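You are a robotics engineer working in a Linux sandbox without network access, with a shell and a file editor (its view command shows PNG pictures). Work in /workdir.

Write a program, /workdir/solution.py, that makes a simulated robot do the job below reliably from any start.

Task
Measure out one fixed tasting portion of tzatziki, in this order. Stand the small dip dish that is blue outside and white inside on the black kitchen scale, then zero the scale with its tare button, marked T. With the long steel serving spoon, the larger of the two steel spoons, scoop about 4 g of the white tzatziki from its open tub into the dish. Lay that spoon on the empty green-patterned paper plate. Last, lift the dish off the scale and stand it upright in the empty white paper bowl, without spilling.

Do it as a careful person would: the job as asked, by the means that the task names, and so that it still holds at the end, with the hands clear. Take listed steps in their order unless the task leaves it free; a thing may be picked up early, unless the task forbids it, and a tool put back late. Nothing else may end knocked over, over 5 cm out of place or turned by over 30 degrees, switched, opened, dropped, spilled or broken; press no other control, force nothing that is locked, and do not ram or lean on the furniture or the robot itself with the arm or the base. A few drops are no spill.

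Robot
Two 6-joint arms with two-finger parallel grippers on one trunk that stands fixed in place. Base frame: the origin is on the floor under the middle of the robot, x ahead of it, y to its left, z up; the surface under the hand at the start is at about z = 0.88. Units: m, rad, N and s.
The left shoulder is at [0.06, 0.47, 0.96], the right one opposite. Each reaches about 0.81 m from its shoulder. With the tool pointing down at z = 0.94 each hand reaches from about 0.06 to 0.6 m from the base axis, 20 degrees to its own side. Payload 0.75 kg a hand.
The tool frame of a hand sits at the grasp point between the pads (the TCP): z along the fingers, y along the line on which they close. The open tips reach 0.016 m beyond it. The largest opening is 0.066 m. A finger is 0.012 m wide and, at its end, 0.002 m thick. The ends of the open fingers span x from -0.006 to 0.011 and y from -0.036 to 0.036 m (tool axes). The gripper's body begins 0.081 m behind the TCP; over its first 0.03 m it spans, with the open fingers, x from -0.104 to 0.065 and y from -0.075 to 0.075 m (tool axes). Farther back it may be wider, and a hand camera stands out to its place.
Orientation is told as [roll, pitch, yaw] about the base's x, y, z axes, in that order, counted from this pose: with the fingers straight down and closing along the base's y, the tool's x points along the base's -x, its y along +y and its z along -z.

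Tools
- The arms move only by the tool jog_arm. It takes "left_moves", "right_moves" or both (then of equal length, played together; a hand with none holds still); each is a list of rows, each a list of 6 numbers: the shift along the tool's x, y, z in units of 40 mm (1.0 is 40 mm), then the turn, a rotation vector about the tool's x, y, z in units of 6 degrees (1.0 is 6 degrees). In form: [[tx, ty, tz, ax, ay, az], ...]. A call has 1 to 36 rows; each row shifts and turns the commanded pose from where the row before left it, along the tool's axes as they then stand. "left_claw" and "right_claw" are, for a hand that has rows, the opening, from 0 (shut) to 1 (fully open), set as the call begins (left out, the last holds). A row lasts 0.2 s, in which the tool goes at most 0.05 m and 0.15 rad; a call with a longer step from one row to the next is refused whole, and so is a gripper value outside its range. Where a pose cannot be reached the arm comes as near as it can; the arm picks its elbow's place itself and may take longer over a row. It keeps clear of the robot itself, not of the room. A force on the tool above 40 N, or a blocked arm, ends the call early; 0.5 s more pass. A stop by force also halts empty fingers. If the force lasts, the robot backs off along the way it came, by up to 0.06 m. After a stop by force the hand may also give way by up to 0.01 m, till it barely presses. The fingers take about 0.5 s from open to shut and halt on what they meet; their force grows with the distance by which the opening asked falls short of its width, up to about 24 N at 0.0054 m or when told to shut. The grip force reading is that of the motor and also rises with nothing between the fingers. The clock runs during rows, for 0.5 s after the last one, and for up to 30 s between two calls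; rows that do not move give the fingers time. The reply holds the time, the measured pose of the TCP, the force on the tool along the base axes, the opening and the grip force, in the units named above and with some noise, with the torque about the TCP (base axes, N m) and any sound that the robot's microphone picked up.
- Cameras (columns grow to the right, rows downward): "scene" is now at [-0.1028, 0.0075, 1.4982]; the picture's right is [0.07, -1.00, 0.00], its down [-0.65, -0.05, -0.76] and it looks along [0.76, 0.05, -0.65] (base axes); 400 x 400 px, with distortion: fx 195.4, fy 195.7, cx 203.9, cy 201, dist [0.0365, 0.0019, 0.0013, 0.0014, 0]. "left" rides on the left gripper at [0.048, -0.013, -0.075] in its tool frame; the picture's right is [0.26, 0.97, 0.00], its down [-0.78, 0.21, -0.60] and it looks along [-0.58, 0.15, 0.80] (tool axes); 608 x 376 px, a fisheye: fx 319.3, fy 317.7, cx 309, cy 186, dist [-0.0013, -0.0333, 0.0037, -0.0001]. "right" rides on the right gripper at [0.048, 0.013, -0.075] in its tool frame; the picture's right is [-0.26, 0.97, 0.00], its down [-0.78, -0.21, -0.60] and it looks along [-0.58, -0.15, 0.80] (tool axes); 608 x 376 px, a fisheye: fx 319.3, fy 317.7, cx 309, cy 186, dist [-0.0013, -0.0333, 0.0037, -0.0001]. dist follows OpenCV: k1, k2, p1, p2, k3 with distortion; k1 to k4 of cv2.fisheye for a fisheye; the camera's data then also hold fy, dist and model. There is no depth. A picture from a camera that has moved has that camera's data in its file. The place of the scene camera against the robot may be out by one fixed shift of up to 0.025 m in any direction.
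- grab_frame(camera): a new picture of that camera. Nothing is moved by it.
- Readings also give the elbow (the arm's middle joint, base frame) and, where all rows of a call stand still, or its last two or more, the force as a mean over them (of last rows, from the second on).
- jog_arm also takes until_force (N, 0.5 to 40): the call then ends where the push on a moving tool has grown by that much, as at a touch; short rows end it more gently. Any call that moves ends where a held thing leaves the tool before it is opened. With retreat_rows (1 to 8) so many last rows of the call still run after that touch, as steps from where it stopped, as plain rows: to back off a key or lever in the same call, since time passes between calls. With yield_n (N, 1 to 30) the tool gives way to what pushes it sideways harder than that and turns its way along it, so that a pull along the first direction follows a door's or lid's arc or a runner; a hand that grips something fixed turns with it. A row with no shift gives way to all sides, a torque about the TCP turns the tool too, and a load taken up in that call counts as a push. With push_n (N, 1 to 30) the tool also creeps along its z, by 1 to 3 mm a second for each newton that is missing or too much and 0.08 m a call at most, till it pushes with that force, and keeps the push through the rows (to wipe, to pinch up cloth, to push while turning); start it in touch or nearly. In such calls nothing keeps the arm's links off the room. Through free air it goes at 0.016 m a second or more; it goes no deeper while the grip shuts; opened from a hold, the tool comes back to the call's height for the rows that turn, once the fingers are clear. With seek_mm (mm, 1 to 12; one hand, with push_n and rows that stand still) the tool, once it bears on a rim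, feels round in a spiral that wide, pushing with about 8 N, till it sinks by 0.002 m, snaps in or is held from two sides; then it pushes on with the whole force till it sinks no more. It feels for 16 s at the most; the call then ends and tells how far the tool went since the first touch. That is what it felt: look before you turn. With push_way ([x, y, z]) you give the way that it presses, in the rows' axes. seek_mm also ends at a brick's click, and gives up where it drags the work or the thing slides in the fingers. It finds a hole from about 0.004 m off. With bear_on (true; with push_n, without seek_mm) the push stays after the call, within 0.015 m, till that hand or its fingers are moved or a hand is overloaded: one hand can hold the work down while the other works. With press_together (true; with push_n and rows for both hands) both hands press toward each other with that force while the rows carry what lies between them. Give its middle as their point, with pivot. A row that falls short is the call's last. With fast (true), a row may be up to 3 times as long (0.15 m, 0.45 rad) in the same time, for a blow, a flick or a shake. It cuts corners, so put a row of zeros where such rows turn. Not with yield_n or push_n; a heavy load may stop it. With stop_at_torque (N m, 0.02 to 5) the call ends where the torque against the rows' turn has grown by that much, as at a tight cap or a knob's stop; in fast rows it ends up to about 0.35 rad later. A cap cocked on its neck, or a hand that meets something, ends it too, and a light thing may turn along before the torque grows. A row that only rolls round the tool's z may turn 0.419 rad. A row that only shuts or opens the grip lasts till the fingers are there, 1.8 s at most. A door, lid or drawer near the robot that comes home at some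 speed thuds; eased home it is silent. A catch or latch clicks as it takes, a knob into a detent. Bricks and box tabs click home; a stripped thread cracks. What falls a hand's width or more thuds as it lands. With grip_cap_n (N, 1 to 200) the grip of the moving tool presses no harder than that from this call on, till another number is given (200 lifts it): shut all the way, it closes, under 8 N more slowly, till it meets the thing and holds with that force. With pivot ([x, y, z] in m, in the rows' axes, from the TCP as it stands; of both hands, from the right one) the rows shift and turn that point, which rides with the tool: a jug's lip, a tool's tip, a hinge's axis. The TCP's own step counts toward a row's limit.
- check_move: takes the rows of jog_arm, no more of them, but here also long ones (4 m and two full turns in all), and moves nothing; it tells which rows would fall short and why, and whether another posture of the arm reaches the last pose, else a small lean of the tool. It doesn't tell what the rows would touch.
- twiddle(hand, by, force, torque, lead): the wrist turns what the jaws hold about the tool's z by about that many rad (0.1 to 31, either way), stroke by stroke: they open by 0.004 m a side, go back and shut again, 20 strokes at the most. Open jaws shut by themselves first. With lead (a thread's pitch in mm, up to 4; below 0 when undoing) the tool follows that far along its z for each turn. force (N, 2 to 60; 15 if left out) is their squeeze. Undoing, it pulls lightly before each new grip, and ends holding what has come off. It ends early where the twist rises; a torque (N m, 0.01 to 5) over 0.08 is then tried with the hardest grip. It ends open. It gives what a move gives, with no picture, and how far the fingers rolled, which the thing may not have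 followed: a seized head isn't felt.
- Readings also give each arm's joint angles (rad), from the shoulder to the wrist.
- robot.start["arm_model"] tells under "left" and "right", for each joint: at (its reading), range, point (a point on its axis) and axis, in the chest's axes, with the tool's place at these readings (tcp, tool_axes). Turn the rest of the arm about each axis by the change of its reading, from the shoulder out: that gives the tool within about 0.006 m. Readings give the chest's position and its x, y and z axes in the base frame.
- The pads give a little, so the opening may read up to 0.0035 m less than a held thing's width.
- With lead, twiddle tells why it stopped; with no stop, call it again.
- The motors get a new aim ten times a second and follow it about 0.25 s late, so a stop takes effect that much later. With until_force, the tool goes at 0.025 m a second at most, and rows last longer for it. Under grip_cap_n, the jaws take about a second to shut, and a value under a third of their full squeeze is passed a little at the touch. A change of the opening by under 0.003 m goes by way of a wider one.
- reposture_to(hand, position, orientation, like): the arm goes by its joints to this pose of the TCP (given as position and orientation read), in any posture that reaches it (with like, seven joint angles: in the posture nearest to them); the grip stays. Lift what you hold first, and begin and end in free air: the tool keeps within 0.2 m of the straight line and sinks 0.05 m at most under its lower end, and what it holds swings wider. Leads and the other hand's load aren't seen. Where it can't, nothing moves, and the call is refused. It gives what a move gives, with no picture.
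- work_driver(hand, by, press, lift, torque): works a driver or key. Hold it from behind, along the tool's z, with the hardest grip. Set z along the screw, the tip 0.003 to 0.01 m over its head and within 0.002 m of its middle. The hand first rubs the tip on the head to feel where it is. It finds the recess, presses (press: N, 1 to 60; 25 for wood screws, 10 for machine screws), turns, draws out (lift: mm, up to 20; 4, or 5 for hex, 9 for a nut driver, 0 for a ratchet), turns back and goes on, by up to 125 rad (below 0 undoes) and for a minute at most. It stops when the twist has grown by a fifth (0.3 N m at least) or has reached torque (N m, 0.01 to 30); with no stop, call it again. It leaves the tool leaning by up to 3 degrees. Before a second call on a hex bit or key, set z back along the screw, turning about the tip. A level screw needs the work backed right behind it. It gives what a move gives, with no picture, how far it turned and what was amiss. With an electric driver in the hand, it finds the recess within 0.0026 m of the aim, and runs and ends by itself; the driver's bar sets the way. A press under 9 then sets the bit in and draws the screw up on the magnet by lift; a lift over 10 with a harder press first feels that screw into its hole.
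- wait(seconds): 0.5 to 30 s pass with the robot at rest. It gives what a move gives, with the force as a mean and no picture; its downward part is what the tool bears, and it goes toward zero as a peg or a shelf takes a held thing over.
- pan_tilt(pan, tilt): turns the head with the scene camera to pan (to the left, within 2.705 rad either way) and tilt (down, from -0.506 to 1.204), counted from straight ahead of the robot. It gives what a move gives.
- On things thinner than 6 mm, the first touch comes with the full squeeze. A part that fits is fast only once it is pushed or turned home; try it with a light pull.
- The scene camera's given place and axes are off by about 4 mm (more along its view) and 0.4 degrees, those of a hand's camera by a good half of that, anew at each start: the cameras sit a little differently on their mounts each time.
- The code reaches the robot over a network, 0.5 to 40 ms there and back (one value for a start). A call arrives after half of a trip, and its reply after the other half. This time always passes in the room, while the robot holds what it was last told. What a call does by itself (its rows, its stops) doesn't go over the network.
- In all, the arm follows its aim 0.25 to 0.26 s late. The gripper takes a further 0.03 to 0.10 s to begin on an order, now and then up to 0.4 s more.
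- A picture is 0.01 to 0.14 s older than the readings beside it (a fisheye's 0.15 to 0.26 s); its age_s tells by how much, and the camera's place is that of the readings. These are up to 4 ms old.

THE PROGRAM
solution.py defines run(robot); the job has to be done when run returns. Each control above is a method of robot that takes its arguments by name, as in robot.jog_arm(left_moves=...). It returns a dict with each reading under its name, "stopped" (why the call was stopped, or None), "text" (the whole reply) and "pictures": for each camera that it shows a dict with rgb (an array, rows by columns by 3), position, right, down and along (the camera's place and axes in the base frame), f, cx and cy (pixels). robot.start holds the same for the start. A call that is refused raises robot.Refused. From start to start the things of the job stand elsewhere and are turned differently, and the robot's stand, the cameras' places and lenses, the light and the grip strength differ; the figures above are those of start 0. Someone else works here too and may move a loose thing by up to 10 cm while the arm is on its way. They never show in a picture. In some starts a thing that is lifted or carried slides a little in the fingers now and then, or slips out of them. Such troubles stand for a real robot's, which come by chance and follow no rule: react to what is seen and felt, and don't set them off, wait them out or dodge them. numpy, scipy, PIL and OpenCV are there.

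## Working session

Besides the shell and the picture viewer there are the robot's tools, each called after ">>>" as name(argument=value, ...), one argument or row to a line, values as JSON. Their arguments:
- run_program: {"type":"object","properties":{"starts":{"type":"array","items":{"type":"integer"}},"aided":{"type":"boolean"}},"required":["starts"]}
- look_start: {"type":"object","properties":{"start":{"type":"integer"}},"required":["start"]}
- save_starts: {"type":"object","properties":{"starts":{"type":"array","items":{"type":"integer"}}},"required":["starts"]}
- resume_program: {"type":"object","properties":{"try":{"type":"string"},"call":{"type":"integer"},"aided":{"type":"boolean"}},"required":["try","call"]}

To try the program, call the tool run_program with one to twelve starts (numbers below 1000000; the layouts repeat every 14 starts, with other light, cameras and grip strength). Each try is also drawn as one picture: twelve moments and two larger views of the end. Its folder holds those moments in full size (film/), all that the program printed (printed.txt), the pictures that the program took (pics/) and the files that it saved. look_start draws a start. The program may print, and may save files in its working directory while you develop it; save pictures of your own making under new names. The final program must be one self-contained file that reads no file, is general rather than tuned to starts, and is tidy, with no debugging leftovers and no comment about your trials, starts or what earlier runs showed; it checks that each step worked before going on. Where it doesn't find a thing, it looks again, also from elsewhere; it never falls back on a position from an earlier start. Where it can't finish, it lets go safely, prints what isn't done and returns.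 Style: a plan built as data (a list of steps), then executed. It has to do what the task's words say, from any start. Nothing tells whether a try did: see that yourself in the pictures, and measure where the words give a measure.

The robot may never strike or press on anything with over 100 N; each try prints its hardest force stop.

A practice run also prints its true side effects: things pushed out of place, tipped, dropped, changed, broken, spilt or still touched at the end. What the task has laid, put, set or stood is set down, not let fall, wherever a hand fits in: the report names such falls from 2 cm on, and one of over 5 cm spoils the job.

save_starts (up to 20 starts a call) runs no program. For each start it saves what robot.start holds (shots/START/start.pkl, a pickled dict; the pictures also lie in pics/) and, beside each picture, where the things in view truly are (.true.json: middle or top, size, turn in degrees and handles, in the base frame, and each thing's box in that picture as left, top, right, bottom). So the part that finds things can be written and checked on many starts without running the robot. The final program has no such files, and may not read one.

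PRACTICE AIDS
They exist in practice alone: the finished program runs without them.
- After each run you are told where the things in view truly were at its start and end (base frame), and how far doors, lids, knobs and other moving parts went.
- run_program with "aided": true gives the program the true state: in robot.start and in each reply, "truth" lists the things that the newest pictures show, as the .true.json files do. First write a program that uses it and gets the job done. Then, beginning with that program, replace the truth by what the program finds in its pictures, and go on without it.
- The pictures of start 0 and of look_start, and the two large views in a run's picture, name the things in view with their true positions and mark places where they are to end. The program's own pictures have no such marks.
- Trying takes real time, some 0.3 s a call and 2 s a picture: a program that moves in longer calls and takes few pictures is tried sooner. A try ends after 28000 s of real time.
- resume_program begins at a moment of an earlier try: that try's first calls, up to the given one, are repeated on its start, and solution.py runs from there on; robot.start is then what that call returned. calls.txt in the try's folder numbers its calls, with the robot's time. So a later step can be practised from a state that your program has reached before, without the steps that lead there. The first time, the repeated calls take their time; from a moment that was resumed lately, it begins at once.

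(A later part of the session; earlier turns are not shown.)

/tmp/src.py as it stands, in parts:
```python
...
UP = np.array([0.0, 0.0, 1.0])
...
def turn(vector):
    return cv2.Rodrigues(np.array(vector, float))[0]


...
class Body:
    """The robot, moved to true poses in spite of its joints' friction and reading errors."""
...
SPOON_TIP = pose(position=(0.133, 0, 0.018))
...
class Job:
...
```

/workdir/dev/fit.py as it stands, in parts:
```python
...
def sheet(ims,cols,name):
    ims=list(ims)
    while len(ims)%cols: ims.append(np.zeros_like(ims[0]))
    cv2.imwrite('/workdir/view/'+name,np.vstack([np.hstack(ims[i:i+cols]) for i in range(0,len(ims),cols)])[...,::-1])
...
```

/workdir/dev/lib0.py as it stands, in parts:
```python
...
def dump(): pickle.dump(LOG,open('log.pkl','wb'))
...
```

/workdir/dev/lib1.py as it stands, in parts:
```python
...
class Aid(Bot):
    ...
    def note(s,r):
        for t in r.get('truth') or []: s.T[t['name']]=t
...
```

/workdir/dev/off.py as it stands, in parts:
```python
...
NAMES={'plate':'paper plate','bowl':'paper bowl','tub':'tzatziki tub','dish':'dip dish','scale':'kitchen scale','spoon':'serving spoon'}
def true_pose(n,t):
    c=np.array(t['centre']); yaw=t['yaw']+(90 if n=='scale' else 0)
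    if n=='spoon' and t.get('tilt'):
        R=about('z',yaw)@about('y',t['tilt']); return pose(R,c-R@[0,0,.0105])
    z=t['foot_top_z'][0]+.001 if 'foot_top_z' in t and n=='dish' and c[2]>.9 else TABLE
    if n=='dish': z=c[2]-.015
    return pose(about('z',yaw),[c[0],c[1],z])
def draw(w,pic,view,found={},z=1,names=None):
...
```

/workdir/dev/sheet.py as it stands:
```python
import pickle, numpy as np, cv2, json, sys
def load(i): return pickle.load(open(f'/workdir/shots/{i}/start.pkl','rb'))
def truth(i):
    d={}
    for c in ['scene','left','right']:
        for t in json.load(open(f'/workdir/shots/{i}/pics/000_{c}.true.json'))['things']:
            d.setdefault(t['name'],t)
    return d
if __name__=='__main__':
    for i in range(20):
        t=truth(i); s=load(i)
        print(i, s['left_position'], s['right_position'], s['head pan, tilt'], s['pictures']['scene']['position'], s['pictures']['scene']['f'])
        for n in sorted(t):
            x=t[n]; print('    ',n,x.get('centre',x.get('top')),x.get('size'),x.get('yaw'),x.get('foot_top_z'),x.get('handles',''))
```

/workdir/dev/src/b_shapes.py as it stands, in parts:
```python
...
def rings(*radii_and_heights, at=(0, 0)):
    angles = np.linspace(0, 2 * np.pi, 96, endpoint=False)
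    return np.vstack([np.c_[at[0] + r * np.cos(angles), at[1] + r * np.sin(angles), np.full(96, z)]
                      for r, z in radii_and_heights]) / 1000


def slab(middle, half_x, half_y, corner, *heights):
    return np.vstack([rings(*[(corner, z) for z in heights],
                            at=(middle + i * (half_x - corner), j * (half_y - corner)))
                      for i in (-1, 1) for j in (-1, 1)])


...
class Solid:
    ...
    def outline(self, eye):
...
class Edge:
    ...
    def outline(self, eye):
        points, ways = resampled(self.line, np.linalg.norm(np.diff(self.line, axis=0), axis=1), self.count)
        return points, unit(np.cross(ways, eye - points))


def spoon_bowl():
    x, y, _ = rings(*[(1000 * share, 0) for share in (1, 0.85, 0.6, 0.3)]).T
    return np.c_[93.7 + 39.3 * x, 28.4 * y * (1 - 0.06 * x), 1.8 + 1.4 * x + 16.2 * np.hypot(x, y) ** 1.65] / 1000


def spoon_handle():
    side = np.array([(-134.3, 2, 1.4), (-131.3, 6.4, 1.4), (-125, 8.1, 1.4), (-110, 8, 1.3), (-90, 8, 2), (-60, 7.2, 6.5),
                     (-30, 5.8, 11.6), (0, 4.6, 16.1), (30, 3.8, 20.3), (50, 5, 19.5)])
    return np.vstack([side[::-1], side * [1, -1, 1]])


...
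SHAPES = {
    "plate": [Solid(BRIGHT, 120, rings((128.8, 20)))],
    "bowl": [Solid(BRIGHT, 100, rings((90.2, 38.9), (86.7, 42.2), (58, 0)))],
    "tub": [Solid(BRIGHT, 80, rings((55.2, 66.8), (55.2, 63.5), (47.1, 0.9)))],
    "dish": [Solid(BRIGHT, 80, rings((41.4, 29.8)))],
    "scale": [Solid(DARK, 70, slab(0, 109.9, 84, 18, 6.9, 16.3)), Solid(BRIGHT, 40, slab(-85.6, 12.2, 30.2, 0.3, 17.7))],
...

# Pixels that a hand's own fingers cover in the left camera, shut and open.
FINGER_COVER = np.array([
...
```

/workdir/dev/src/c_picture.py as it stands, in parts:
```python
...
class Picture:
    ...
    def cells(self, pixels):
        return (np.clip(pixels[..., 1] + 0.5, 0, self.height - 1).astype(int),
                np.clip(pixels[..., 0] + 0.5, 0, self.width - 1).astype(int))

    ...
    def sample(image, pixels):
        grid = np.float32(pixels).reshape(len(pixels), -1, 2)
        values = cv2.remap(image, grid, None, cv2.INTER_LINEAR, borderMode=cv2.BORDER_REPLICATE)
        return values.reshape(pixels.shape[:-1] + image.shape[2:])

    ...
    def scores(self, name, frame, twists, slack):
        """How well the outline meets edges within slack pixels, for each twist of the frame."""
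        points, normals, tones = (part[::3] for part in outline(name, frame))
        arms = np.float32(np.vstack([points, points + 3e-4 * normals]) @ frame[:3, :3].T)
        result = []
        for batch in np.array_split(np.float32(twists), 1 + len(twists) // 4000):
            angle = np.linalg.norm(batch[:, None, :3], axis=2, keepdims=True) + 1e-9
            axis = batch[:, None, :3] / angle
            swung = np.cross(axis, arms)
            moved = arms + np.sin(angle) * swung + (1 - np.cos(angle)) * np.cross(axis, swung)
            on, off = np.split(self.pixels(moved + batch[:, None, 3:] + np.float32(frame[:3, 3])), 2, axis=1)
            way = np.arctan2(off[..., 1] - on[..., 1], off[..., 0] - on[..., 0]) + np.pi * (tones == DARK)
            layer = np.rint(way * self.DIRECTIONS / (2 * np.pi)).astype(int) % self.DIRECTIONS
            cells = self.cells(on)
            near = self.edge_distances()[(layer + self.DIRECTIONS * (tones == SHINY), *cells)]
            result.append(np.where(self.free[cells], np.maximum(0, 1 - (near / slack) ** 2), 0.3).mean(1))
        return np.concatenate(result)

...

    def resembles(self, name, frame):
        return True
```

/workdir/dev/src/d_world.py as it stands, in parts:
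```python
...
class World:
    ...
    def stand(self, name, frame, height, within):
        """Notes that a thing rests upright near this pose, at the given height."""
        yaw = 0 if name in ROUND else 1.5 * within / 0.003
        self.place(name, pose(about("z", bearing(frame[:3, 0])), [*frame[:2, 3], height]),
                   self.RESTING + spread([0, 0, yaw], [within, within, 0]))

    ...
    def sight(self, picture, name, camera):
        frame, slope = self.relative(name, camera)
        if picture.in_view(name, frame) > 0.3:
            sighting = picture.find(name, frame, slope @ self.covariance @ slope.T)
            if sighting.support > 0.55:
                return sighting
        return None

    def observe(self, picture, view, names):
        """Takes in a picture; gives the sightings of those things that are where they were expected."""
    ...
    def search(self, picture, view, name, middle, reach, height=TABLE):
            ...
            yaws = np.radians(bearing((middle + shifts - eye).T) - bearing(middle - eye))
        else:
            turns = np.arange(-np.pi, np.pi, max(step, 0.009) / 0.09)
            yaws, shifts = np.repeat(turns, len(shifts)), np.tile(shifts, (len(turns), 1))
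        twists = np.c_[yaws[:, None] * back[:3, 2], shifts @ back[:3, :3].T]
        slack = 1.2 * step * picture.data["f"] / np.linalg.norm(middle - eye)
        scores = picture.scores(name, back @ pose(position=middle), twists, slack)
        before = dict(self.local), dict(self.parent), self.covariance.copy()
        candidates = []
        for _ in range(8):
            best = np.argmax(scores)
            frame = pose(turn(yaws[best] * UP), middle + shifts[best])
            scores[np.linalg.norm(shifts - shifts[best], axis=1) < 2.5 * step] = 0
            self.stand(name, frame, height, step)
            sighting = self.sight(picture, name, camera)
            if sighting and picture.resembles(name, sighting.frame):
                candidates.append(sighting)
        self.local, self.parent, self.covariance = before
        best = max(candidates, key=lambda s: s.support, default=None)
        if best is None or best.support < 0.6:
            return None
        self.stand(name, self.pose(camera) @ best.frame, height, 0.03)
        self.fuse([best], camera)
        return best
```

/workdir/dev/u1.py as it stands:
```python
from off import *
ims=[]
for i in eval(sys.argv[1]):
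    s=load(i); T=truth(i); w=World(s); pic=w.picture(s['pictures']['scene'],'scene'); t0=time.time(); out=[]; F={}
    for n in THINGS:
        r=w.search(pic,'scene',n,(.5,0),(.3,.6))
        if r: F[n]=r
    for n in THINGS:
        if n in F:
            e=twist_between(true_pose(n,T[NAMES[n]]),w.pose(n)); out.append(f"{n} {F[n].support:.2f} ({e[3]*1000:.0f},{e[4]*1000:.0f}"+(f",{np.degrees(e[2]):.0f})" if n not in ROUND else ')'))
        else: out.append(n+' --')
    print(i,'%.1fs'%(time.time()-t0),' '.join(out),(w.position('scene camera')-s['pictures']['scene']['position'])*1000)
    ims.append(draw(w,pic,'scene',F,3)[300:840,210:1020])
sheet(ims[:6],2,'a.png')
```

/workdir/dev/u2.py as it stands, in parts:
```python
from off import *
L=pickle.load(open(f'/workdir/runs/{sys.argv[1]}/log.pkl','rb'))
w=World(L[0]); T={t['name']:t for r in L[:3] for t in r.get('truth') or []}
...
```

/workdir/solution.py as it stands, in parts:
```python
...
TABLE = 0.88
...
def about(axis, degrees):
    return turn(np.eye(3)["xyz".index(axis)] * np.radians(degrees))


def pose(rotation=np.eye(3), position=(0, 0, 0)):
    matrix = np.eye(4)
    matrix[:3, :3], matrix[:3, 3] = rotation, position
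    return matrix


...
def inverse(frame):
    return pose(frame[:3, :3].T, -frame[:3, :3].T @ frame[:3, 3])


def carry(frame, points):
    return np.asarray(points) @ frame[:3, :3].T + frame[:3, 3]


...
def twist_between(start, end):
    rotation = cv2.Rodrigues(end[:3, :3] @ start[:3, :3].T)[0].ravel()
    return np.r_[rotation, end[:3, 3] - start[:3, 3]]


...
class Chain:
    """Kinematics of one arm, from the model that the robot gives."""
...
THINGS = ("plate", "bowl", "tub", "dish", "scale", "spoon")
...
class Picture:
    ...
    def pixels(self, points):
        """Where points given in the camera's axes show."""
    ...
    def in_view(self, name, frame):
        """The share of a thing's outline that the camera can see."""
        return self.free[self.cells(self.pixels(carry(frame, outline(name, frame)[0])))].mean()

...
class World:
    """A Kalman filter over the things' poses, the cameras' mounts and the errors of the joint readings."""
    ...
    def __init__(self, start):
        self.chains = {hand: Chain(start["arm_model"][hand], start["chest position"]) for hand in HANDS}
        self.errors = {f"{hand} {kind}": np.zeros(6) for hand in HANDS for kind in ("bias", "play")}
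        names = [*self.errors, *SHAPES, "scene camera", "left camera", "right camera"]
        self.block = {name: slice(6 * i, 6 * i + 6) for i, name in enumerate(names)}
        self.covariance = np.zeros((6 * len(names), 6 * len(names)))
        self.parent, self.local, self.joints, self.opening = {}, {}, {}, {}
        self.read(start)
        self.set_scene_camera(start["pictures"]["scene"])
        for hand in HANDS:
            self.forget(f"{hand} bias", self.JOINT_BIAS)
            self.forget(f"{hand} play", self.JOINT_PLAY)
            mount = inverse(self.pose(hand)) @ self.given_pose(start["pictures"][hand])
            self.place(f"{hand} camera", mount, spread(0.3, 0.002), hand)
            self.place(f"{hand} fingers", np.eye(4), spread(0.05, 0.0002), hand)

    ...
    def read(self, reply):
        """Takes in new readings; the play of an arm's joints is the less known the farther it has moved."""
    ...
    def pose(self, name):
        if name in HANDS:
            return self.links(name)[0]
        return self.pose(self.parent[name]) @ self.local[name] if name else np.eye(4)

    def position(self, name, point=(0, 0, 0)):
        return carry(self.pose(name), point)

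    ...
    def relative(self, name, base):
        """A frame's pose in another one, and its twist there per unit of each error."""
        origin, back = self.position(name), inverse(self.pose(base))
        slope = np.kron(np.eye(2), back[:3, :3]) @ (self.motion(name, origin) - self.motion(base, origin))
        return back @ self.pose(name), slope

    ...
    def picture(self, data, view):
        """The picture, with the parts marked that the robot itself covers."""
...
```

```bash
cd /workdir/dev; cat > zdev.py <<'E'

# ======== dev wrapper
import pickle, base64, traceback, sys
np.set_printoptions(precision=1,suppress=True,linewidth=200)
_NAMES={'plate':'paper plate','bowl':'paper bowl','tub':'tzatziki tub','dish':'dip dish','scale':'kitchen scale','spoon':'serving spoon'}
LOG=[]
def _true(n,t):
    c=np.array(t['centre']); yaw=t['yaw']+(90 if n=='scale' else 0)
    if n=='spoon':
        R=about('z',yaw)@about('y',t.get('tilt',0)); return pose(R,c-R@[0,0,.0105])
    return pose(about('z',yaw),[c[0],c[1],c[2]-.015 if n=='dish' else TABLE])
class Spy:
    def __init__(s,robot,calls=0): s.robot=robot; s.start=robot.start; s.Refused=robot.Refused; s.calls=calls; s.truth={}; s.time=robot.start.get('time',0); s.last=robot.start
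    def __getattr__(s,name):
        def f(**k):
            r=getattr(s.robot,name)(**k); s.calls+=1
            if 'time' in r: s.time=r['time']; s.last=r
            if name=='grab_frame': s.truth={t['name']:t for t in r.get('truth') or []}
            if r.get('stopped'): print('  STOPPED',s.calls,r['stopped'])
            return r
        return f
def _state(w): return pickle.dumps({k:v for k,v in w.__dict__.items() if k!='chains'})
_look=Body.look
def look(self,view):
    before=_state(self.world); pic,seen=_look(self,view); w=self.world; spy=self.robot; out=[]
    for n in THINGS:
        if n not in w.local: continue
        v=pic.in_view(n,w.relative(n,view+' camera')[0])
        if n not in seen and v<.3: continue
        s=f'{n}:{seen[n].support:.2f}' if n in seen else f'[{n} {v:.1f}]'
        t=spy.truth.get(_NAMES[n]); ts=spy.truth.get('kitchen scale') or getattr(self,'_ts',None); self._ts=ts
        if t and ts and n in('dish','spoon') :
            off=(w.position('scale')-_true('scale',ts)[:3,3]); T=_true(n,t)
            if n=='spoon':
                e=twist_between(T@SPOON_TIP,w.pose(n)@SPOON_TIP); s+=f'(tip{(e[3:]-off)*1000} yaw{np.degrees(e[2]):.1f} pitch{-np.degrees(np.arcsin(w.pose(n)[2,0])):.1f}/{t.get("tilt",0)})'
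            else: s+=f'({(w.position(n)-T[:3,3]-off)*1000} tilt{np.degrees(np.arccos(min(1,w.pose(n)[2,2]))):.0f}/{t.get("tilt",0)})'
        out.append(s)
    print(f'  L{len(LOG)} c{spy.calls} t{spy.time:.0f} {view}',' '.join(out))
    LOG.append(dict(view=view,data=dict(pic.data),before=before,after=_state(w),truth=spy.truth,seen=list(seen),call=spy.calls,time=spy.time))
    return pic,seen
Body.look=look
_move=Body.move
def move(self,hand,*goals,grip=np.eye(4),**k):
    c=self.robot.calls; _move(self,hand,*goals,grip=grip,**k); m=twist_between(goals[-1],self.world.pose(hand)@grip); r=self.robot.last
    if VERBOSE: print(f'    m c{self.robot.calls} {hand} n{self.robot.calls-c} to{goals[-1][:3,3]*1000} miss{m[3:]*1000}{np.degrees(m[:3])} w{self.world.opening[hand]*1000:.1f} F{r[hand+"_wrist_force"]}')
Body.move=move
_search=World.search
def search(self,picture,view,name,*a):
    old=self.position(name) if name in self.local else np.zeros(3); r=_search(self,picture,view,name,*a)
    print('  SEARCH',view,name,r and ('%.2f'%r.support,self.position(name)*1000,(self.position(name)-old)*1000 if old.any() else ''))
    if LOG: LOG[-1]['after']=_state(self); LOG[-1]['seen']+=[name] if r else []
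    return r
World.search=search
_rd=read_display
def read_display(p,f):
    p.note=None; r=_rd(p,f); LOG[-1]['display']=p.note; print('  display',r,p.note and '(%d %.2f, %d %.2f)'%p.note[1:]); return r
def checkpoint(job,tag):
    b=job.body; st=dict(tag=tag,calls=b.robot.calls,world=_state(job.world),chains={h:c.__dict__ for h,c in job.world.chains.items()},
        body={k:v for k,v in b.__dict__.items() if k not in('robot','world')},job={k:v for k,v in job.__dict__.items() if k not in('body','world')})
    pickle.dump(st,open(f'state_{b.robot.calls}.pkl','wb')); print('## checkpoint',tag,'call',b.robot.calls,'t',b.robot.time)
def restore(robot,st):
    job=Job.__new__(Job); b=Body.__new__(Body); w=World.__new__(World)
    w.__dict__.update(pickle.loads(st['world'])); w.chains={}
    for h,d in st['chains'].items(): w.chains[h]=Chain.__new__(Chain); w.chains[h].__dict__.update(d)
    b.__dict__.update(st['body']); b.world=w; b.robot=Spy(robot,st['calls']); job.__dict__.update(st['job']); job.body=b; job.world=w
    return job
def _wrap(name):
    f=getattr(Job,name)
    def g(job,*a,**k):
        checkpoint(job,name); return f(job,*a,**k)
    setattr(Job,name,g); return f,g
_sub=dict(_wrap(n) for n in ['survey','move_dish','tare','take_spoon','scoop','pour','empty_spoon','lay_spoon'] if hasattr(Job,n))
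PLAN=[(p[0],_sub.get(p[1],p[1]),*p[2:]) for p in PLAN]
_run=run; VERBOSE=True; RESUME=None; FIRST=0; LAST=99; EXPERIMENT=None
def run(robot):
    global PLAN,Job
    full=PLAN; real=Job
    try:
        PLAN=PLAN[FIRST:LAST]
        if RESUME:
            job=restore(robot,pickle.loads(base64.b64decode(RESUME)))
            if EXPERIMENT: return EXPERIMENT(job)
            init=Job.__init__; Job.__init__=lambda s,r: s.__dict__.update(job.__dict__)
            _run(job.body.robot)
        elif EXPERIMENT: EXPERIMENT(Job(Spy(robot)))
        else: _run(Spy(robot))
    except Exception: traceback.print_exc(file=sys.stdout)
    finally:
        PLAN=full; pickle.dump(LOG,open('log.pkl','wb')); print('.'*1900)
E
cat > mk.py <<'E'
import sys,glob,base64,py_compile
# usage: mk.py [final] [resume=RUN:CALL] [first=N] [last=N] [exp=file] [quiet]
a=dict((x.split('=')+[1])[:2] for x in sys.argv[1:])
s=''.join(open(f).read() for f in sorted(glob.glob('/workdir/dev/src/[a-y]_*.py')))
if 'final' in a: s=''.join(l for l in s.splitlines(True) if 'picture.note' not in l)
else:
    s+=open('/workdir/dev/zdev.py').read()
    if 'resume' in a:
        r,c=a['resume'].split(':'); s+='RESUME=%r\n'%base64.b64encode(open(f'/workdir/runs/{r}/state_{c}.pkl','rb').read())
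    for k in('first','last'):
        if k in a: s+=f'{k.upper()}={a[k]}\n'
    if 'quiet' in a: s+='VERBOSE=False\n'
    if 'exp' in a: s+=open('/workdir/dev/'+a['exp']).read()+'\nEXPERIMENT=experiment\n'
open('/workdir/solution.py','w').write(s); py_compile.compile('/workdir/solution.py',doraise=True)
E
cat > v.py <<'E'
from off import *
L=pickle.load(open(f'/workdir/runs/{sys.argv[1]}/log.pkl','rb')); w=World(load(int(sys.argv[1].split('start')[1])%14))
st=sorted(glob.glob(f'/workdir/runs/{sys.argv[1]}/state_*.pkl'))
if st:
    for h,d in pickle.load(open(st[0],'rb'))['chains'].items(): w.chains[h].__dict__.update(d)
def get(i,k='after'):
    r=L[i]; w.__dict__.update(pickle.loads(r[k])); return r,w.picture(r['data'],r['view'])
if __name__=='__main__':
    ims=[]
    for i in eval(sys.argv[2]):
        if i>=len(L): break
        r,pic=get(i); names=['none'] if 'raw' in sys.argv else None
        if 'raw' in sys.argv: pic.free[:]=1
        if r['view']=='scene':
            c=pic.pixels(carry(inverse(w.pose('scene camera')),[.42,.05,.9])); x,y=np.clip((c*2.5-[304,188]).astype(int),0,[392,624]); im=draw(w,pic,'scene',r['seen'],2.5,names)[y:y+376,x:x+608].copy()
        else: im=draw(w,pic,r['view'],r['seen'],1,names)
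        cv2.putText(im,f"{i} {r['view']}",(5,20),0,.6,(255,255,0),2); ims.append(im)
    sheet(ims,3 if len(ims)>4 else 2,'a.png')
E
python3 mk.py last=4
```

```text
(no output)
```

>>> run_program(
  starts=[1],
  aided=true,
)

```text
start 1: the program ran to its end; ended at 56 s after 44 calls; force stops 0; side effects: none; picture: runs/019_start1/film.png
truly, at the start (base frame, m): dip dish middle [0.302, -0.028, 0.895], turned 179.0 degrees; kitchen scale pan top [0.498, -0.15, 0.898], turned -90.0 degrees; kitchen scale tare button middle [0.394, -0.205, 0.899], slid to -0.0 (shut 0.0, open 0.002); serving spoon middle [0.315, 0.133, 0.89], turned 0.0 degrees; tzatziki tub middle [0.496, 0.02, 0.914], turned 97.0 degrees; paper plate middle [0.371, 0.425, 0.891], turned -17.0 degrees; paper bowl middle [0.31, -0.29, 0.901], turned -90.0 degrees; kitchen scale middle [0.48, -0.15, 0.889], turned -90.0 degrees
truly, at the end (base frame, m): dip dish middle [0.498, -0.149, 0.913], turned 179.0 degrees; kitchen scale pan top [0.498, -0.15, 0.898], turned -90.0 degrees; kitchen scale tare button middle [0.394, -0.205, 0.899], slid to -0.0 (shut 0.0, open 0.002); serving spoon middle [0.315, 0.133, 0.89], turned 0.0 degrees; tzatziki tub middle [0.496, 0.02, 0.914], turned 97.0 degrees; paper plate middle [0.371, 0.425, 0.891], turned -17.0 degrees; paper bowl middle [0.31, -0.29, 0.901], turned -90.0 degrees; kitchen scale middle [0.48, -0.15, 0.889], turned -90.0 degrees
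truly, parts that move: kitchen scale tare button slides from 0 (shut) to 2 (open) mm: -0 at the start, -0 to 1.7 on the way, -0 at the end
~~~~~~~~~^^^^^^^^^^^^^^^^^^^^^^^^^^^^^^^^^^^^^^^^^^^^^^^^^^^^^^^^^^^^^^^^^^^^^^^^^^^^^^^^^
  File "solution.py", line 1145, in move
    c=self.robot.calls; _move(self,hand,*goals,grip=grip,**k); m=twist_between(goals[-1],self.world.pose(hand)@grip); r=self.robot.last
                        ~~~~~^^^^^^^^^^^^^^^^^^^^^^^^^^^^^^^^
  File "solution.py", line 718, in move
    self.glide(hand, goals, grip, speed)
    ~~~~~~~~~~^^^^^^^^^^^^^^^^^^^^^^^^^^
  File "solution.py", line 707, in glide
    raise Trouble(f"the {hand} arm can't reach there")
<run_path>.Trouble: the left arm can't reach there
.............................................................................................................................................................................................................................................................................................................................................................................................................................................................................................................................................................................................................................................................................................................................................................................................................................................................................................................................................................................................................................................................................................................................................................................................................................................................................................................................................................................................................................................................................................................................................................................................................................................................................................................................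...............................................................................................................................................................................................................................................
```

```bash
cd /workdir; cat runs/019_start1/printed.txt | cut -c1-220
```

```text
== find the things
## checkpoint survey call 0 t 0.0
    m c1 left n1 to[ 270.  420. 1120.] miss[ 1.2  2.5 -0.8][-0.8  0.1 -0.1] w66.1 F[11.8, -4.4, 7.9]
    m c2 right n1 to[ 270. -420. 1120.] miss[-0.8 -0.9  0.5][ 0.7 -0.   0.1] w66.1 F[10.1, 3.9, 5.7]
  L0 c3 t6 scene 
  SEARCH scene plate ('1.00', array([390.3, 427.3, 880. ]), '')
  SEARCH scene bowl ('1.00', array([ 331.5, -285.7,  880. ]), '')
  SEARCH scene tub ('1.00', array([518. ,  25.1, 880. ]), '')
  SEARCH scene dish ('1.00', array([323.4, -24. , 880. ]), '')
  SEARCH scene scale ('0.91', array([ 501.8, -145. ,  880. ]), '')
  SEARCH scene spoon ('0.77', array([ 687.2, -602. ,  880. ]), '')
  L1 c4 t6 left plate:1.00
  L2 c5 t6 right bowl:0.96 scale:0.67 [spoon 1.0](tip[  83.8 -735.7    0.4] yaw178.1 pitch0.0/0)
== stand the dish on the scale
## checkpoint move_dish call 5 t 6.5
  L3 c6 t6 scene plate:1.00 bowl:1.00 tub:1.00 dish:1.00([-1.2 -0.7 -0. ] tilt0/0) scale:0.91 spoon:0.77(tip[  80.3 -735.6    0.4] yaw177.7 pitch0.0/0)
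    m c9 right n2 to[ 258.4  -27.6 1017.7] miss[-1.7  0.5 -3. ][-0.4  0.3  0.1] w66.1 F[-0.4, -1.4, -8.2]
  L4 c10 t14 right plate:1.00 tub:0.79 dish:1.00([-0.5 -0.4 -0.2] tilt0/0)
    m c11 right n1 to[252.9 -31.7 939.5] miss[1.9 0.7 5.1][ 0.5 -0.2 -0.4] w66.1 F[1.7, 2.6, 5.1]
  L5 c12 t16 right plate:0.94 tub:0.95 dish:1.00([-0.3 -0.3 -0.2] tilt0/0)
    m c14 right n1 to[253.7 -32.2 935.6] miss[0.4 0.7 2.3][ 0.  -0.1 -0.1] w30.0 F[0.8, 2.6, 4.9]
    m c16 right n2 to[261.9 -32.2 908.9] miss[ 0.8 -0.6 -0.7][ 0.  -0.1 -0.4] w30.0 F[-3.3, -13.8, -2.4]
    m c19 right n2 to[262.9 -29.3 931. ] miss[-0.3  1.   0.6][0.2 0.1 0.2] w8.7 F[1.5, 1.4, -8.4]
  L6 c20 t25 right tub:0.98 dish:1.00([-2.6  0.5  0.6] tilt7/7)
    m c21 right n1 to[301.6 -31.3 914. ] miss[0.5 0.7 1. ][ 0.2 -0.1 -0.3] w8.7 F[6.0, 18.6, -3.5]
    m c22 right n1 to[ 498.2 -153.9  914. ] miss[-3.2 -0.2  1.7][1.  0.4 0.4] w8.7 F[-11.2, -10.5, -1.2]
  L7 c23 t30 scene plate:1.00 bowl:1.00 tub:1.00 dish:0.62([-3.4 -0.2 -1.6] tilt1/1) scale:0.75
  L8 c24 t30 right dish:1.00([-0.   0.2 -0.4] tilt1/1) scale:0.65
    m c25 right n1 to[ 497.  -153.6  906.1] miss[ 2.6 -1.1  0.2][-0.1 -0.3 -0.2] w8.7 F[-4.5, -7.1, -0.3]
    m c26 right n1 to[ 497.  -153.6  896.1] miss[-0.4  1.2  2.7][-0.  -0.3  0. ] w8.7 F[1.3, 0.8, 3.6]
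    m c28 right n1 to[ 438.9 -149.5  956.2] miss[ 0.7 -0.7 -3.7][-0.3  0.4 -0.1] w22.8 F[0.4, 0.1, -7.9]
    m c30 right n1 to[ 438.9 -149.5 1026.2] miss[-3.  -3.2 -1.1][-0.   0.2 -0.4] w65.7 F[1.2, -0.1, -8.4]
  L9 c31 t40 right plate:1.00 tub:0.99 dish:1.00([-0.7  0.6  0.2] tilt0/0) scale:0.85
== zero the scale
## checkpoint tare call 31 t 39.5
    m c32 right n1 to[ 319.4 -283.9 1088. ] miss[2.8 1.7 3.3][ 0.5 -0.5  0.2] w65.7 F[11.3, 9.4, 3.4]
  L10 c33 t41 right tub:0.97 dish:1.00([-0.4  0.4  0. ] tilt0/0) scale:0.84
  display 86 (86 0.92, 85 0.89)
    m c34 right n1 to[ 392.2 -208.1  951. ] miss[-2.  -1.  -1.9][-0.3  0.3 -0.2] w65.7 F[-8.8, -9.2, -1.6]
  L11 c35 t44 right bowl:0.80 dish:1.00([-0.5  0.2  0.1] tilt0/0) scale:0.77
    m c37 right n1 to[ 391.3 -208.5  910.2] miss[-0.3  0.9 -1.5][ 0.2 -0.1  0.4] w0.0 F[1.1, 2.5, 5.7]
    m c38 right n1 to[ 391.3 -208.5  896.2] miss[-0.4  0.7  3.1][ 0.2 -0.  -0.2] w0.0 F[-0.7, 1.7, 7.3]
    m c39 right n1 to[ 391.3 -208.5  961.2] miss[-0.4 -2.7 -4.3][-0.3  0.6 -0.2] w0.0 F[0.5, 0.1, -8.5]
    m c41 right n1 to[ 317.2 -283.5 1088.1] miss[ 0.2 -0.1  0.2][-0.   0.4  0. ] w66.1 F[11.5, 9.0, 2.3]
  L12 c42 t55 right tub:0.99 dish:1.00([-0.5  0.2  0.1] tilt0/0) scale:0.84
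  display 0 (0 0.94, 8 0.86)
== pick up the serving spoon
## checkpoint take_spoon call 42 t 54.6
  L13 c43 t55 scene plate:1.00 bowl:1.00 tub:1.00 dish:1.00([-0.4  0.3 -0. ] tilt0/0) scale:0.85 spoon:0.59(tip[  77.9 -734.7    0.4] yaw177.9 pitch0.0/0)
Traceback (most recent call last):
  File "solution.py", line 1187, in run
    else: _run(Spy(robot))
          ~~~~^^^^^^^^^^^^
  File "solution.py", line 1101, in run
    action(job, *arguments)
    ~~~~~~^^^^^^^^^^^^^^^^^
  File "solution.py", line 1171, in g
    checkpoint(job,name); return f(job,*a,**k)
                                 ~^^^^^^^^^^^^
  File "solution.py", line 973, in take_spoon
    body.move("left", pose(about("y", -10) @ DOWN, world.position("spoon", (-0.05, 0, 0.17))))
    ~~~~~~~~~^^^^^^^^^^^^^^^^^^^^^^^^^^^^^^^^^^^^^^^^^^^^^^^^^^^^^^^^^^^^^^^^^^^^^^^^^^^^^^^^^
  File "solution.py", line 1145, in move
    c=self.robot.calls; _move(self,hand,*goals,grip=grip,**k); m=twist_between(goals[-1],self.world.pose(hand)@grip); r=self.robot.last
                        ~~~~~^^^^^^^^^^^^^^^^^^^^^^^^^^^^^^^^
  File "solution.py", line 718, in move
    self.glide(hand, goals, grip, speed)
    ~~~~~~~~~~^^^^^^^^^^^^^^^^^^^^^^^^^^
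  File "solution.py", line 707, in glide
    raise Trouble(f"the {hand} arm can't reach there")
<run_path>.Trouble: the left arm can't reach there
............................................................................................................................................................................................................................
```

```bash
cd /workdir/dev; wc -l src/*; python3 - <<'E'
s=open('src/c_picture.py').read()
a=s.index('    def resembles')
s=s[:a]+'''    def colours(self, frame, points):
        pixels = self.pixels(carry(frame, points))
        seen = self.free[self.cells(pixels)] > 0
        return self.sample(self.rgb, pixels)[seen] + 10 if seen.any() else np.full((1, 3), np.nan)

    def resembles(self, name, frame):
        """Whether the colours within and around an outline are those of the named thing."""
        points, normals, _ = outline(name, frame)
        margin = max(0.008, 4 * np.linalg.norm(frame[:3, 3]) / self.data["f"])
        around = self.colours(frame, points + margin * normals)
        ground = np.median(around, axis=0)
        for place, test, share in COLOURS[name]:
            shades = np.log((around if place is None else self.colours(frame, place)) / ground)
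            if np.mean(test(*shades.T)) < share:
                return False
        return True
'''
s=s.replace('''            result.append(np.where(self.free[cells], np.maximum(0, 1 - (near / slack) ** 2), 0.3).mean(1))
''','''            met = np.where(self.free[cells], np.maximum(0, 1 - (near / slack) ** 2), 0.3)
            result.append(np.mean([part.mean(1) for part in np.split(met, part_ends[:-1], axis=1)], axis=0))
''').replace('''        arms = np.float32(''','''        part_ends = -(np.cumsum([-part.count for part in SHAPES[name]]) // 3)
        arms = np.float32(''')
open('src/c_picture.py','w').write(s)
s=open('src/b_shapes.py').read()
s=s.replace('''# Pixels that''','''
def pale(r, g, b):
    return np.minimum(r, b) > 0.3


def green(r, g, b):
    return g - (r + b) / 2 > np.min(g - (r + b) / 2) + 0.04


def blue(r, g, b):
    return b - r > 0.15


def black(r, g, b):
    return g < -0.15


def plain(r, g, b):
    return (np.abs(g) < 0.2) & (np.abs(r - b) < 0.15)


def steel(r, g, b):
    return (np.abs(g) > 0.12) & (np.abs(r - b) < 0.35)


# For each thing: a place on it (None: around it), its colour against the ground, and the least share of that colour.
COLOURS = {
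    "plate": [(rings((30, 2), (70, 2)), pale, 0.7), (rings((108, 13), (114, 15)), green, 0.2)],
    "bowl": [(rings((84, 41)), pale, 0.7), (rings((45, 2)), pale, 0.6)],
    "tub": [(rings((20, 44), (40, 44), (35, 10)), pale, 0.7)],
    "dish": [(rings((15, 28), (33, 28)), pale, 0.6)],
    "scale": [(slab(18, 65, 65, 50, 18), black, 0.4)],
    "spoon": [(None, plain, 0.55), (spoon_handle() * [1, 0.3, 1] / 1000, steel, 0.3), (spoon_bowl(), steel, 0.4)],
}

# Pixels that''')
open('src/b_shapes.py','w').write(s)
s=open('src/d_world.py').read()
a=s.index('        candidates = []'); b=s.index('        self.local, self.parent, self.covariance = before')
s=s[:a]+'''        candidates, tries = [], 0
        for _ in range(150):
            best = np.argmax(scores)
            if scores[best] < 0.4 or tries == 8:
                break
            frame = pose(turn(yaws[best] * UP), middle + shifts[best])
            scores[(np.abs(shifts - shifts[best]).max(1) < 1.5 * step) & (np.cos(yaws - yaws[best]) > 0.95)] = 0
            if picture.resembles(name, back @ frame):
                tries += 1
                self.stand(name, frame, height, step)
                sighting = self.sight(picture, name, camera)
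                if sighting and picture.resembles(name, sighting.frame):
                    candidates.append(sighting)
'''+s[b:]
open('src/d_world.py','w').write(s)
E
python3 u1.py "range(20)"
```

```text
  103 src/a_base.py
  102 src/b_shapes.py
  167 src/c_picture.py
  223 src/d_world.py
   52 src/e_display.py
  108 src/f_body.py
  346 src/g_job.py
 1101 total
0 3.5s plate 0.91 (13,1) bowl 0.95 (13,4) tub 1.00 (13,2) dish 1.00 (14,2) scale 0.80 (13,3,-0) spoon 0.92 (12,1,-0) [1.06 0.66 2.76]
1 1.6s plate -- bowl 1.00 (23,4) tub 0.83 (22,5) dish 1.00 (22,4) scale 0.81 (23,7,1) spoon 0.78 (21,4,0) [ 1.09  0.11 -0.41]
2 1.3s plate -- bowl 1.00 (-24,7) tub -- dish 1.00 (-23,4) scale 0.75 (-25,7,-0) spoon 0.80 (-26,5,1) [ 0.84 -0.07  6.81]
3 2.1s plate 1.00 (-15,2) bowl 1.00 (-15,5) tub 0.68 (-15,4) dish 1.00 (-14,4) scale 0.78 (-16,5,0) spoon 0.83 (-16,3,0) [0.39 0.35 3.28]
4 1.6s plate -- bowl 1.00 (-10,-11) tub -- dish 1.00 (-10,-12) scale 0.79 (-10,-11,-0) spoon 0.77 (177,-728,-178) [0.56 0.04 3.02]
5 1.5s plate -- bowl 1.00 (-7,5) tub -- dish 1.00 (-8,6) scale 0.81 (-7,5,-0) spoon 0.83 (-12,5,-0) [ 0.24 -0.17  0.59]
6 1.5s plate -- bowl 1.00 (-4,20) tub 0.95 (-9,20) dish 1.00 (-5,20) scale 0.82 (-5,20,0) spoon 0.69 (380,-366,174) [ 0.96 -0.18 -2.76]
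7 2.5s plate 1.00 (-5,15) bowl 1.00 (-4,15) tub 0.78 (-4,16) dish 1.00 (-4,15) scale 0.82 (-4,16,-0) spoon 0.81 (-4,15,1) [0.47 0.04 2.29]
8 2.0s plate -- bowl 1.00 (12,5) tub 0.82 (14,1) dish 1.00 (15,4) scale 0.69 (13,3,-1) spoon 0.74 (52,-702,-177) [0.18 0.1  3.45]
9 1.6s plate -- bowl 1.00 (-17,-5) tub 0.75 (56,4) dish 1.00 (-17,-5) scale 0.85 (-18,-4,0) spoon 0.84 (-20,-8,-1) [-0.02  0.14  6.94]
10 2.6s plate -- bowl 0.79 (6,-12) tub 0.95 (7,-9) dish 1.00 (5,-9) scale 0.85 (11,-11,-0) spoon 0.64 (282,-236,-104) [-3.09  0.73  2.53]
11 2.2s plate -- bowl 1.00 (-8,9) tub 0.88 (-12,10) dish 1.00 (-9,8) scale 0.84 (-10,10,0) spoon 0.66 (-14,9,-0) [ 0.27 -0.2   3.69]
12 1.7s plate -- bowl 1.00 (-18,19) tub -- dish 1.00 (-16,17) scale 0.73 (-18,21,2) spoon 0.72 (-14,16,-0) [ 1.05  0.21 -3.04]
13 2.6s plate 1.00 (1,12) bowl 1.00 (5,16) tub 0.84 (2,15) dish 1.00 (4,14) scale 0.80 (4,16,0) spoon 0.79 (4,13,0) [ 2.17  0.3  -6.27]
14 2.4s plate 1.00 (14,2) bowl 1.00 (13,4) tub 0.79 (14,3) dish 1.00 (13,3) scale 0.76 (13,3,-1) spoon 0.82 (11,1,1) [ 1.85  0.36 -0.5 ]
15 1.3s plate -- bowl 1.00 (11,10) tub 1.00 (11,12) dish 1.00 (11,10) scale 0.83 (12,11,0) spoon 0.78 (7,10,-0) [-0.51  0.37  5.27]
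16 1.7s plate 0.91 (13,-0) bowl 1.00 (11,1) tub 0.76 (93,17) dish 1.00 (12,1) scale 0.78 (12,0,-0) spoon 0.72 (15,2,0) [1.07 0.45 0.59]
17 2.0s plate -- bowl 1.00 (-8,1) tub 0.72 (-11,0) dish 1.00 (-9,0) scale 0.77 (-9,3,1) spoon 0.80 (-11,-1,1) [0.58 0.43 4.67]
18 2.7s plate -- bowl 0.99 (-16,15) tub 0.77 (-21,10) dish 1.00 (-15,11) scale 0.64 (-18,12,-1) spoon 0.74 (-16,10,-1) [ 1.77  0.09 -7.54]
19 2.7s plate 1.00 (8,-17) bowl 1.00 (6,-15) tub -- dish 1.00 (7,-15) scale 0.87 (7,-16,0) spoon 0.71 (-10,-17,-1) [0.94 0.03 4.59]
```

```bash
cd /workdir/dev; python3 u1.py "[4,6,8,10]" >/dev/null; python3 - <<'E'
from off import *
for i in range(20):
    s=load(i); T=truth(i); w=World(s); pic=w.picture(s['pictures']['scene'],'scene')
    for n in THINGS: w.stand(n,true_pose(n,T[NAMES[n]]),TABLE,.001)
    F=w.observe(pic,'scene',THINGS); f=F['plate'].frame; o=[]
    for pl in (rings((30,2),(70,2)),rings((100,12)),rings((108,13)),rings((114,15))):
        r,g,b=np.log(pic.colours(f,pl)).T; o.append(np.percentile(g-(r+b)/2,[10,50,90])*100); o.append(np.percentile(g-r,[50])*100)
    print(i,*np.round(np.concatenate(o),1),end=' | ')
    f=w.relative('dish','scene camera')[0]; print(np.round(np.sort(np.log(pic.colours(f,rings((41,22),(38,17))))@[-1,0,1])[[-1,-20,-40,-96]],2),F['spoon'].support if 'spoon' in F else None)
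E
```

```text
0 0.1 0.6 1.4 1.0 0.4 1.0 2.2 3.6 1.2 3.0 5.0 6.5 1.2 3.8 6.4 7.6 | [0.61 0.55 0.41 0.1 ] 0.95
1 -2.5 -2.2 -1.9 -4.7 -1.2 -0.8 -0.2 -3.2 -0.1 0.8 1.5 -1.8 -0.4 1.4 2.5 -1.3 | [ 0.34  0.3   0.19 -0.01] 0.7659574468085106
2 -1.3 -0.2 0.0 -0.2 -0.5 0.2 0.4 0.0 0.7 1.2 2.1 1.5 0.6 1.9 3.1 2.7 | [0.28 0.26 0.24 0.03] 0.7830188679245284
3 -1.9 -1.6 -1.3 -1.5 -1.0 -0.5 0.1 -0.4 0.9 1.9 2.5 2.1 1.0 3.1 4.6 3.6 | [0.42 0.4  0.26 0.03] 0.8301886792452831
4 -2.4 -2.1 -1.9 -3.7 -1.6 -1.2 0.3 -2.6 -0.3 0.8 1.5 -0.9 -0.3 2.1 3.3 0.3 | [ 0.27  0.25  0.17 -0.02] 0.7575757575757576
5 -0.5 -0.3 -0.1 -2.8 0.5 1.0 1.6 -1.7 2.2 3.2 4.2 1.3 1.9 4.3 6.2 2.7 | [ 0.39  0.33  0.23 -0.03] 0.8061224489795918
6 -0.8 -0.5 -0.2 -4.1 0.3 0.8 1.4 -3.1 1.8 2.5 3.5 -0.8 1.3 3.4 4.7 0.5 | [ 0.12  0.09  0.05 -0.08] 0.7474747474747475
7 0.6 0.7 0.9 -1.8 0.9 1.3 2.7 -0.9 2.5 4.2 7.2 1.9 3.0 5.6 8.9 3.7 | [ 0.39  0.35  0.23 -0.02] 0.7777777777777778
8 -1.5 -1.3 -1.1 -1.2 -0.5 0.1 0.6 -0.1 0.9 1.9 2.6 1.9 0.7 2.5 4.0 2.6 | [0.32 0.28 0.22 0.01] 0.7075471698113207
9 -0.8 -0.3 0.2 -0.8 0.2 1.1 1.8 0.5 2.2 2.9 3.8 2.7 2.3 4.0 5.5 4.2 | [0.4  0.28 0.22 0.  ] 0.8461538461538461
10 -0.1 0.2 1.1 -0.0 1.3 1.9 2.3 -1.7 1.6 2.5 3.4 -0.7 0.8 1.9 3.5 -0.2 | [ 0.23  0.18  0.1  -0.06] None
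11 -1.6 -1.1 -0.8 -6.5 -0.7 0.1 0.9 -5.2 1.4 2.2 3.2 -3.0 1.4 3.2 4.9 -1.6 | [ 0.21  0.17  0.08 -0.1 ] 0.6601941747572816
12 -1.7 -1.3 -0.8 -2.5 -0.6 -0.0 0.5 -1.2 0.6 1.4 1.9 0.2 0.5 2.1 3.2 0.8 | [ 0.28  0.23  0.12 -0.02] 0.7264150943396226
13 1.0 1.2 1.4 2.0 1.5 2.0 3.0 3.0 3.2 4.3 5.4 5.3 3.0 5.4 8.1 6.5 | [0.55 0.45 0.34 0.03] 0.7924528301886793
14 -1.3 -1.0 -0.7 -4.8 -0.5 0.2 0.8 -3.7 1.5 2.6 4.0 -0.7 1.9 4.1 6.4 0.9 | [ 0.45  0.35  0.23 -0.07] 0.8
15 0.8 1.0 1.3 4.0 2.0 2.8 3.6 5.5 3.2 4.4 5.0 7.2 2.9 4.7 6.3 7.6 | [0.43 0.4  0.28 0.07] 0.7835051546391752
16 0.1 0.4 0.7 1.3 0.8 1.6 2.3 2.4 2.0 3.3 4.1 4.4 1.9 3.8 5.4 5.1 | [0.43 0.32 0.24 0.05] 0.7029702970297029
17 -1.6 -0.8 -0.2 -1.1 -0.6 0.2 0.6 -1.2 1.0 1.9 2.6 0.9 0.8 2.8 4.5 2.0 | [0.38 0.33 0.22 0.  ] 0.7830188679245284
18 -0.1 0.0 0.1 -0.0 -0.1 -0.0 0.2 0.0 -0.1 0.0 0.2 0.0 -0.1 0.0 0.2 0.0 | [0.36 0.29 0.2  0.01] 0.7358490566037735
19 0.1 0.3 0.5 2.0 0.6 1.1 1.8 2.2 1.9 3.7 5.3 5.3 2.4 5.0 7.3 7.3 | [0.52 0.43 0.34 0.03] 0.7263157894736842
```

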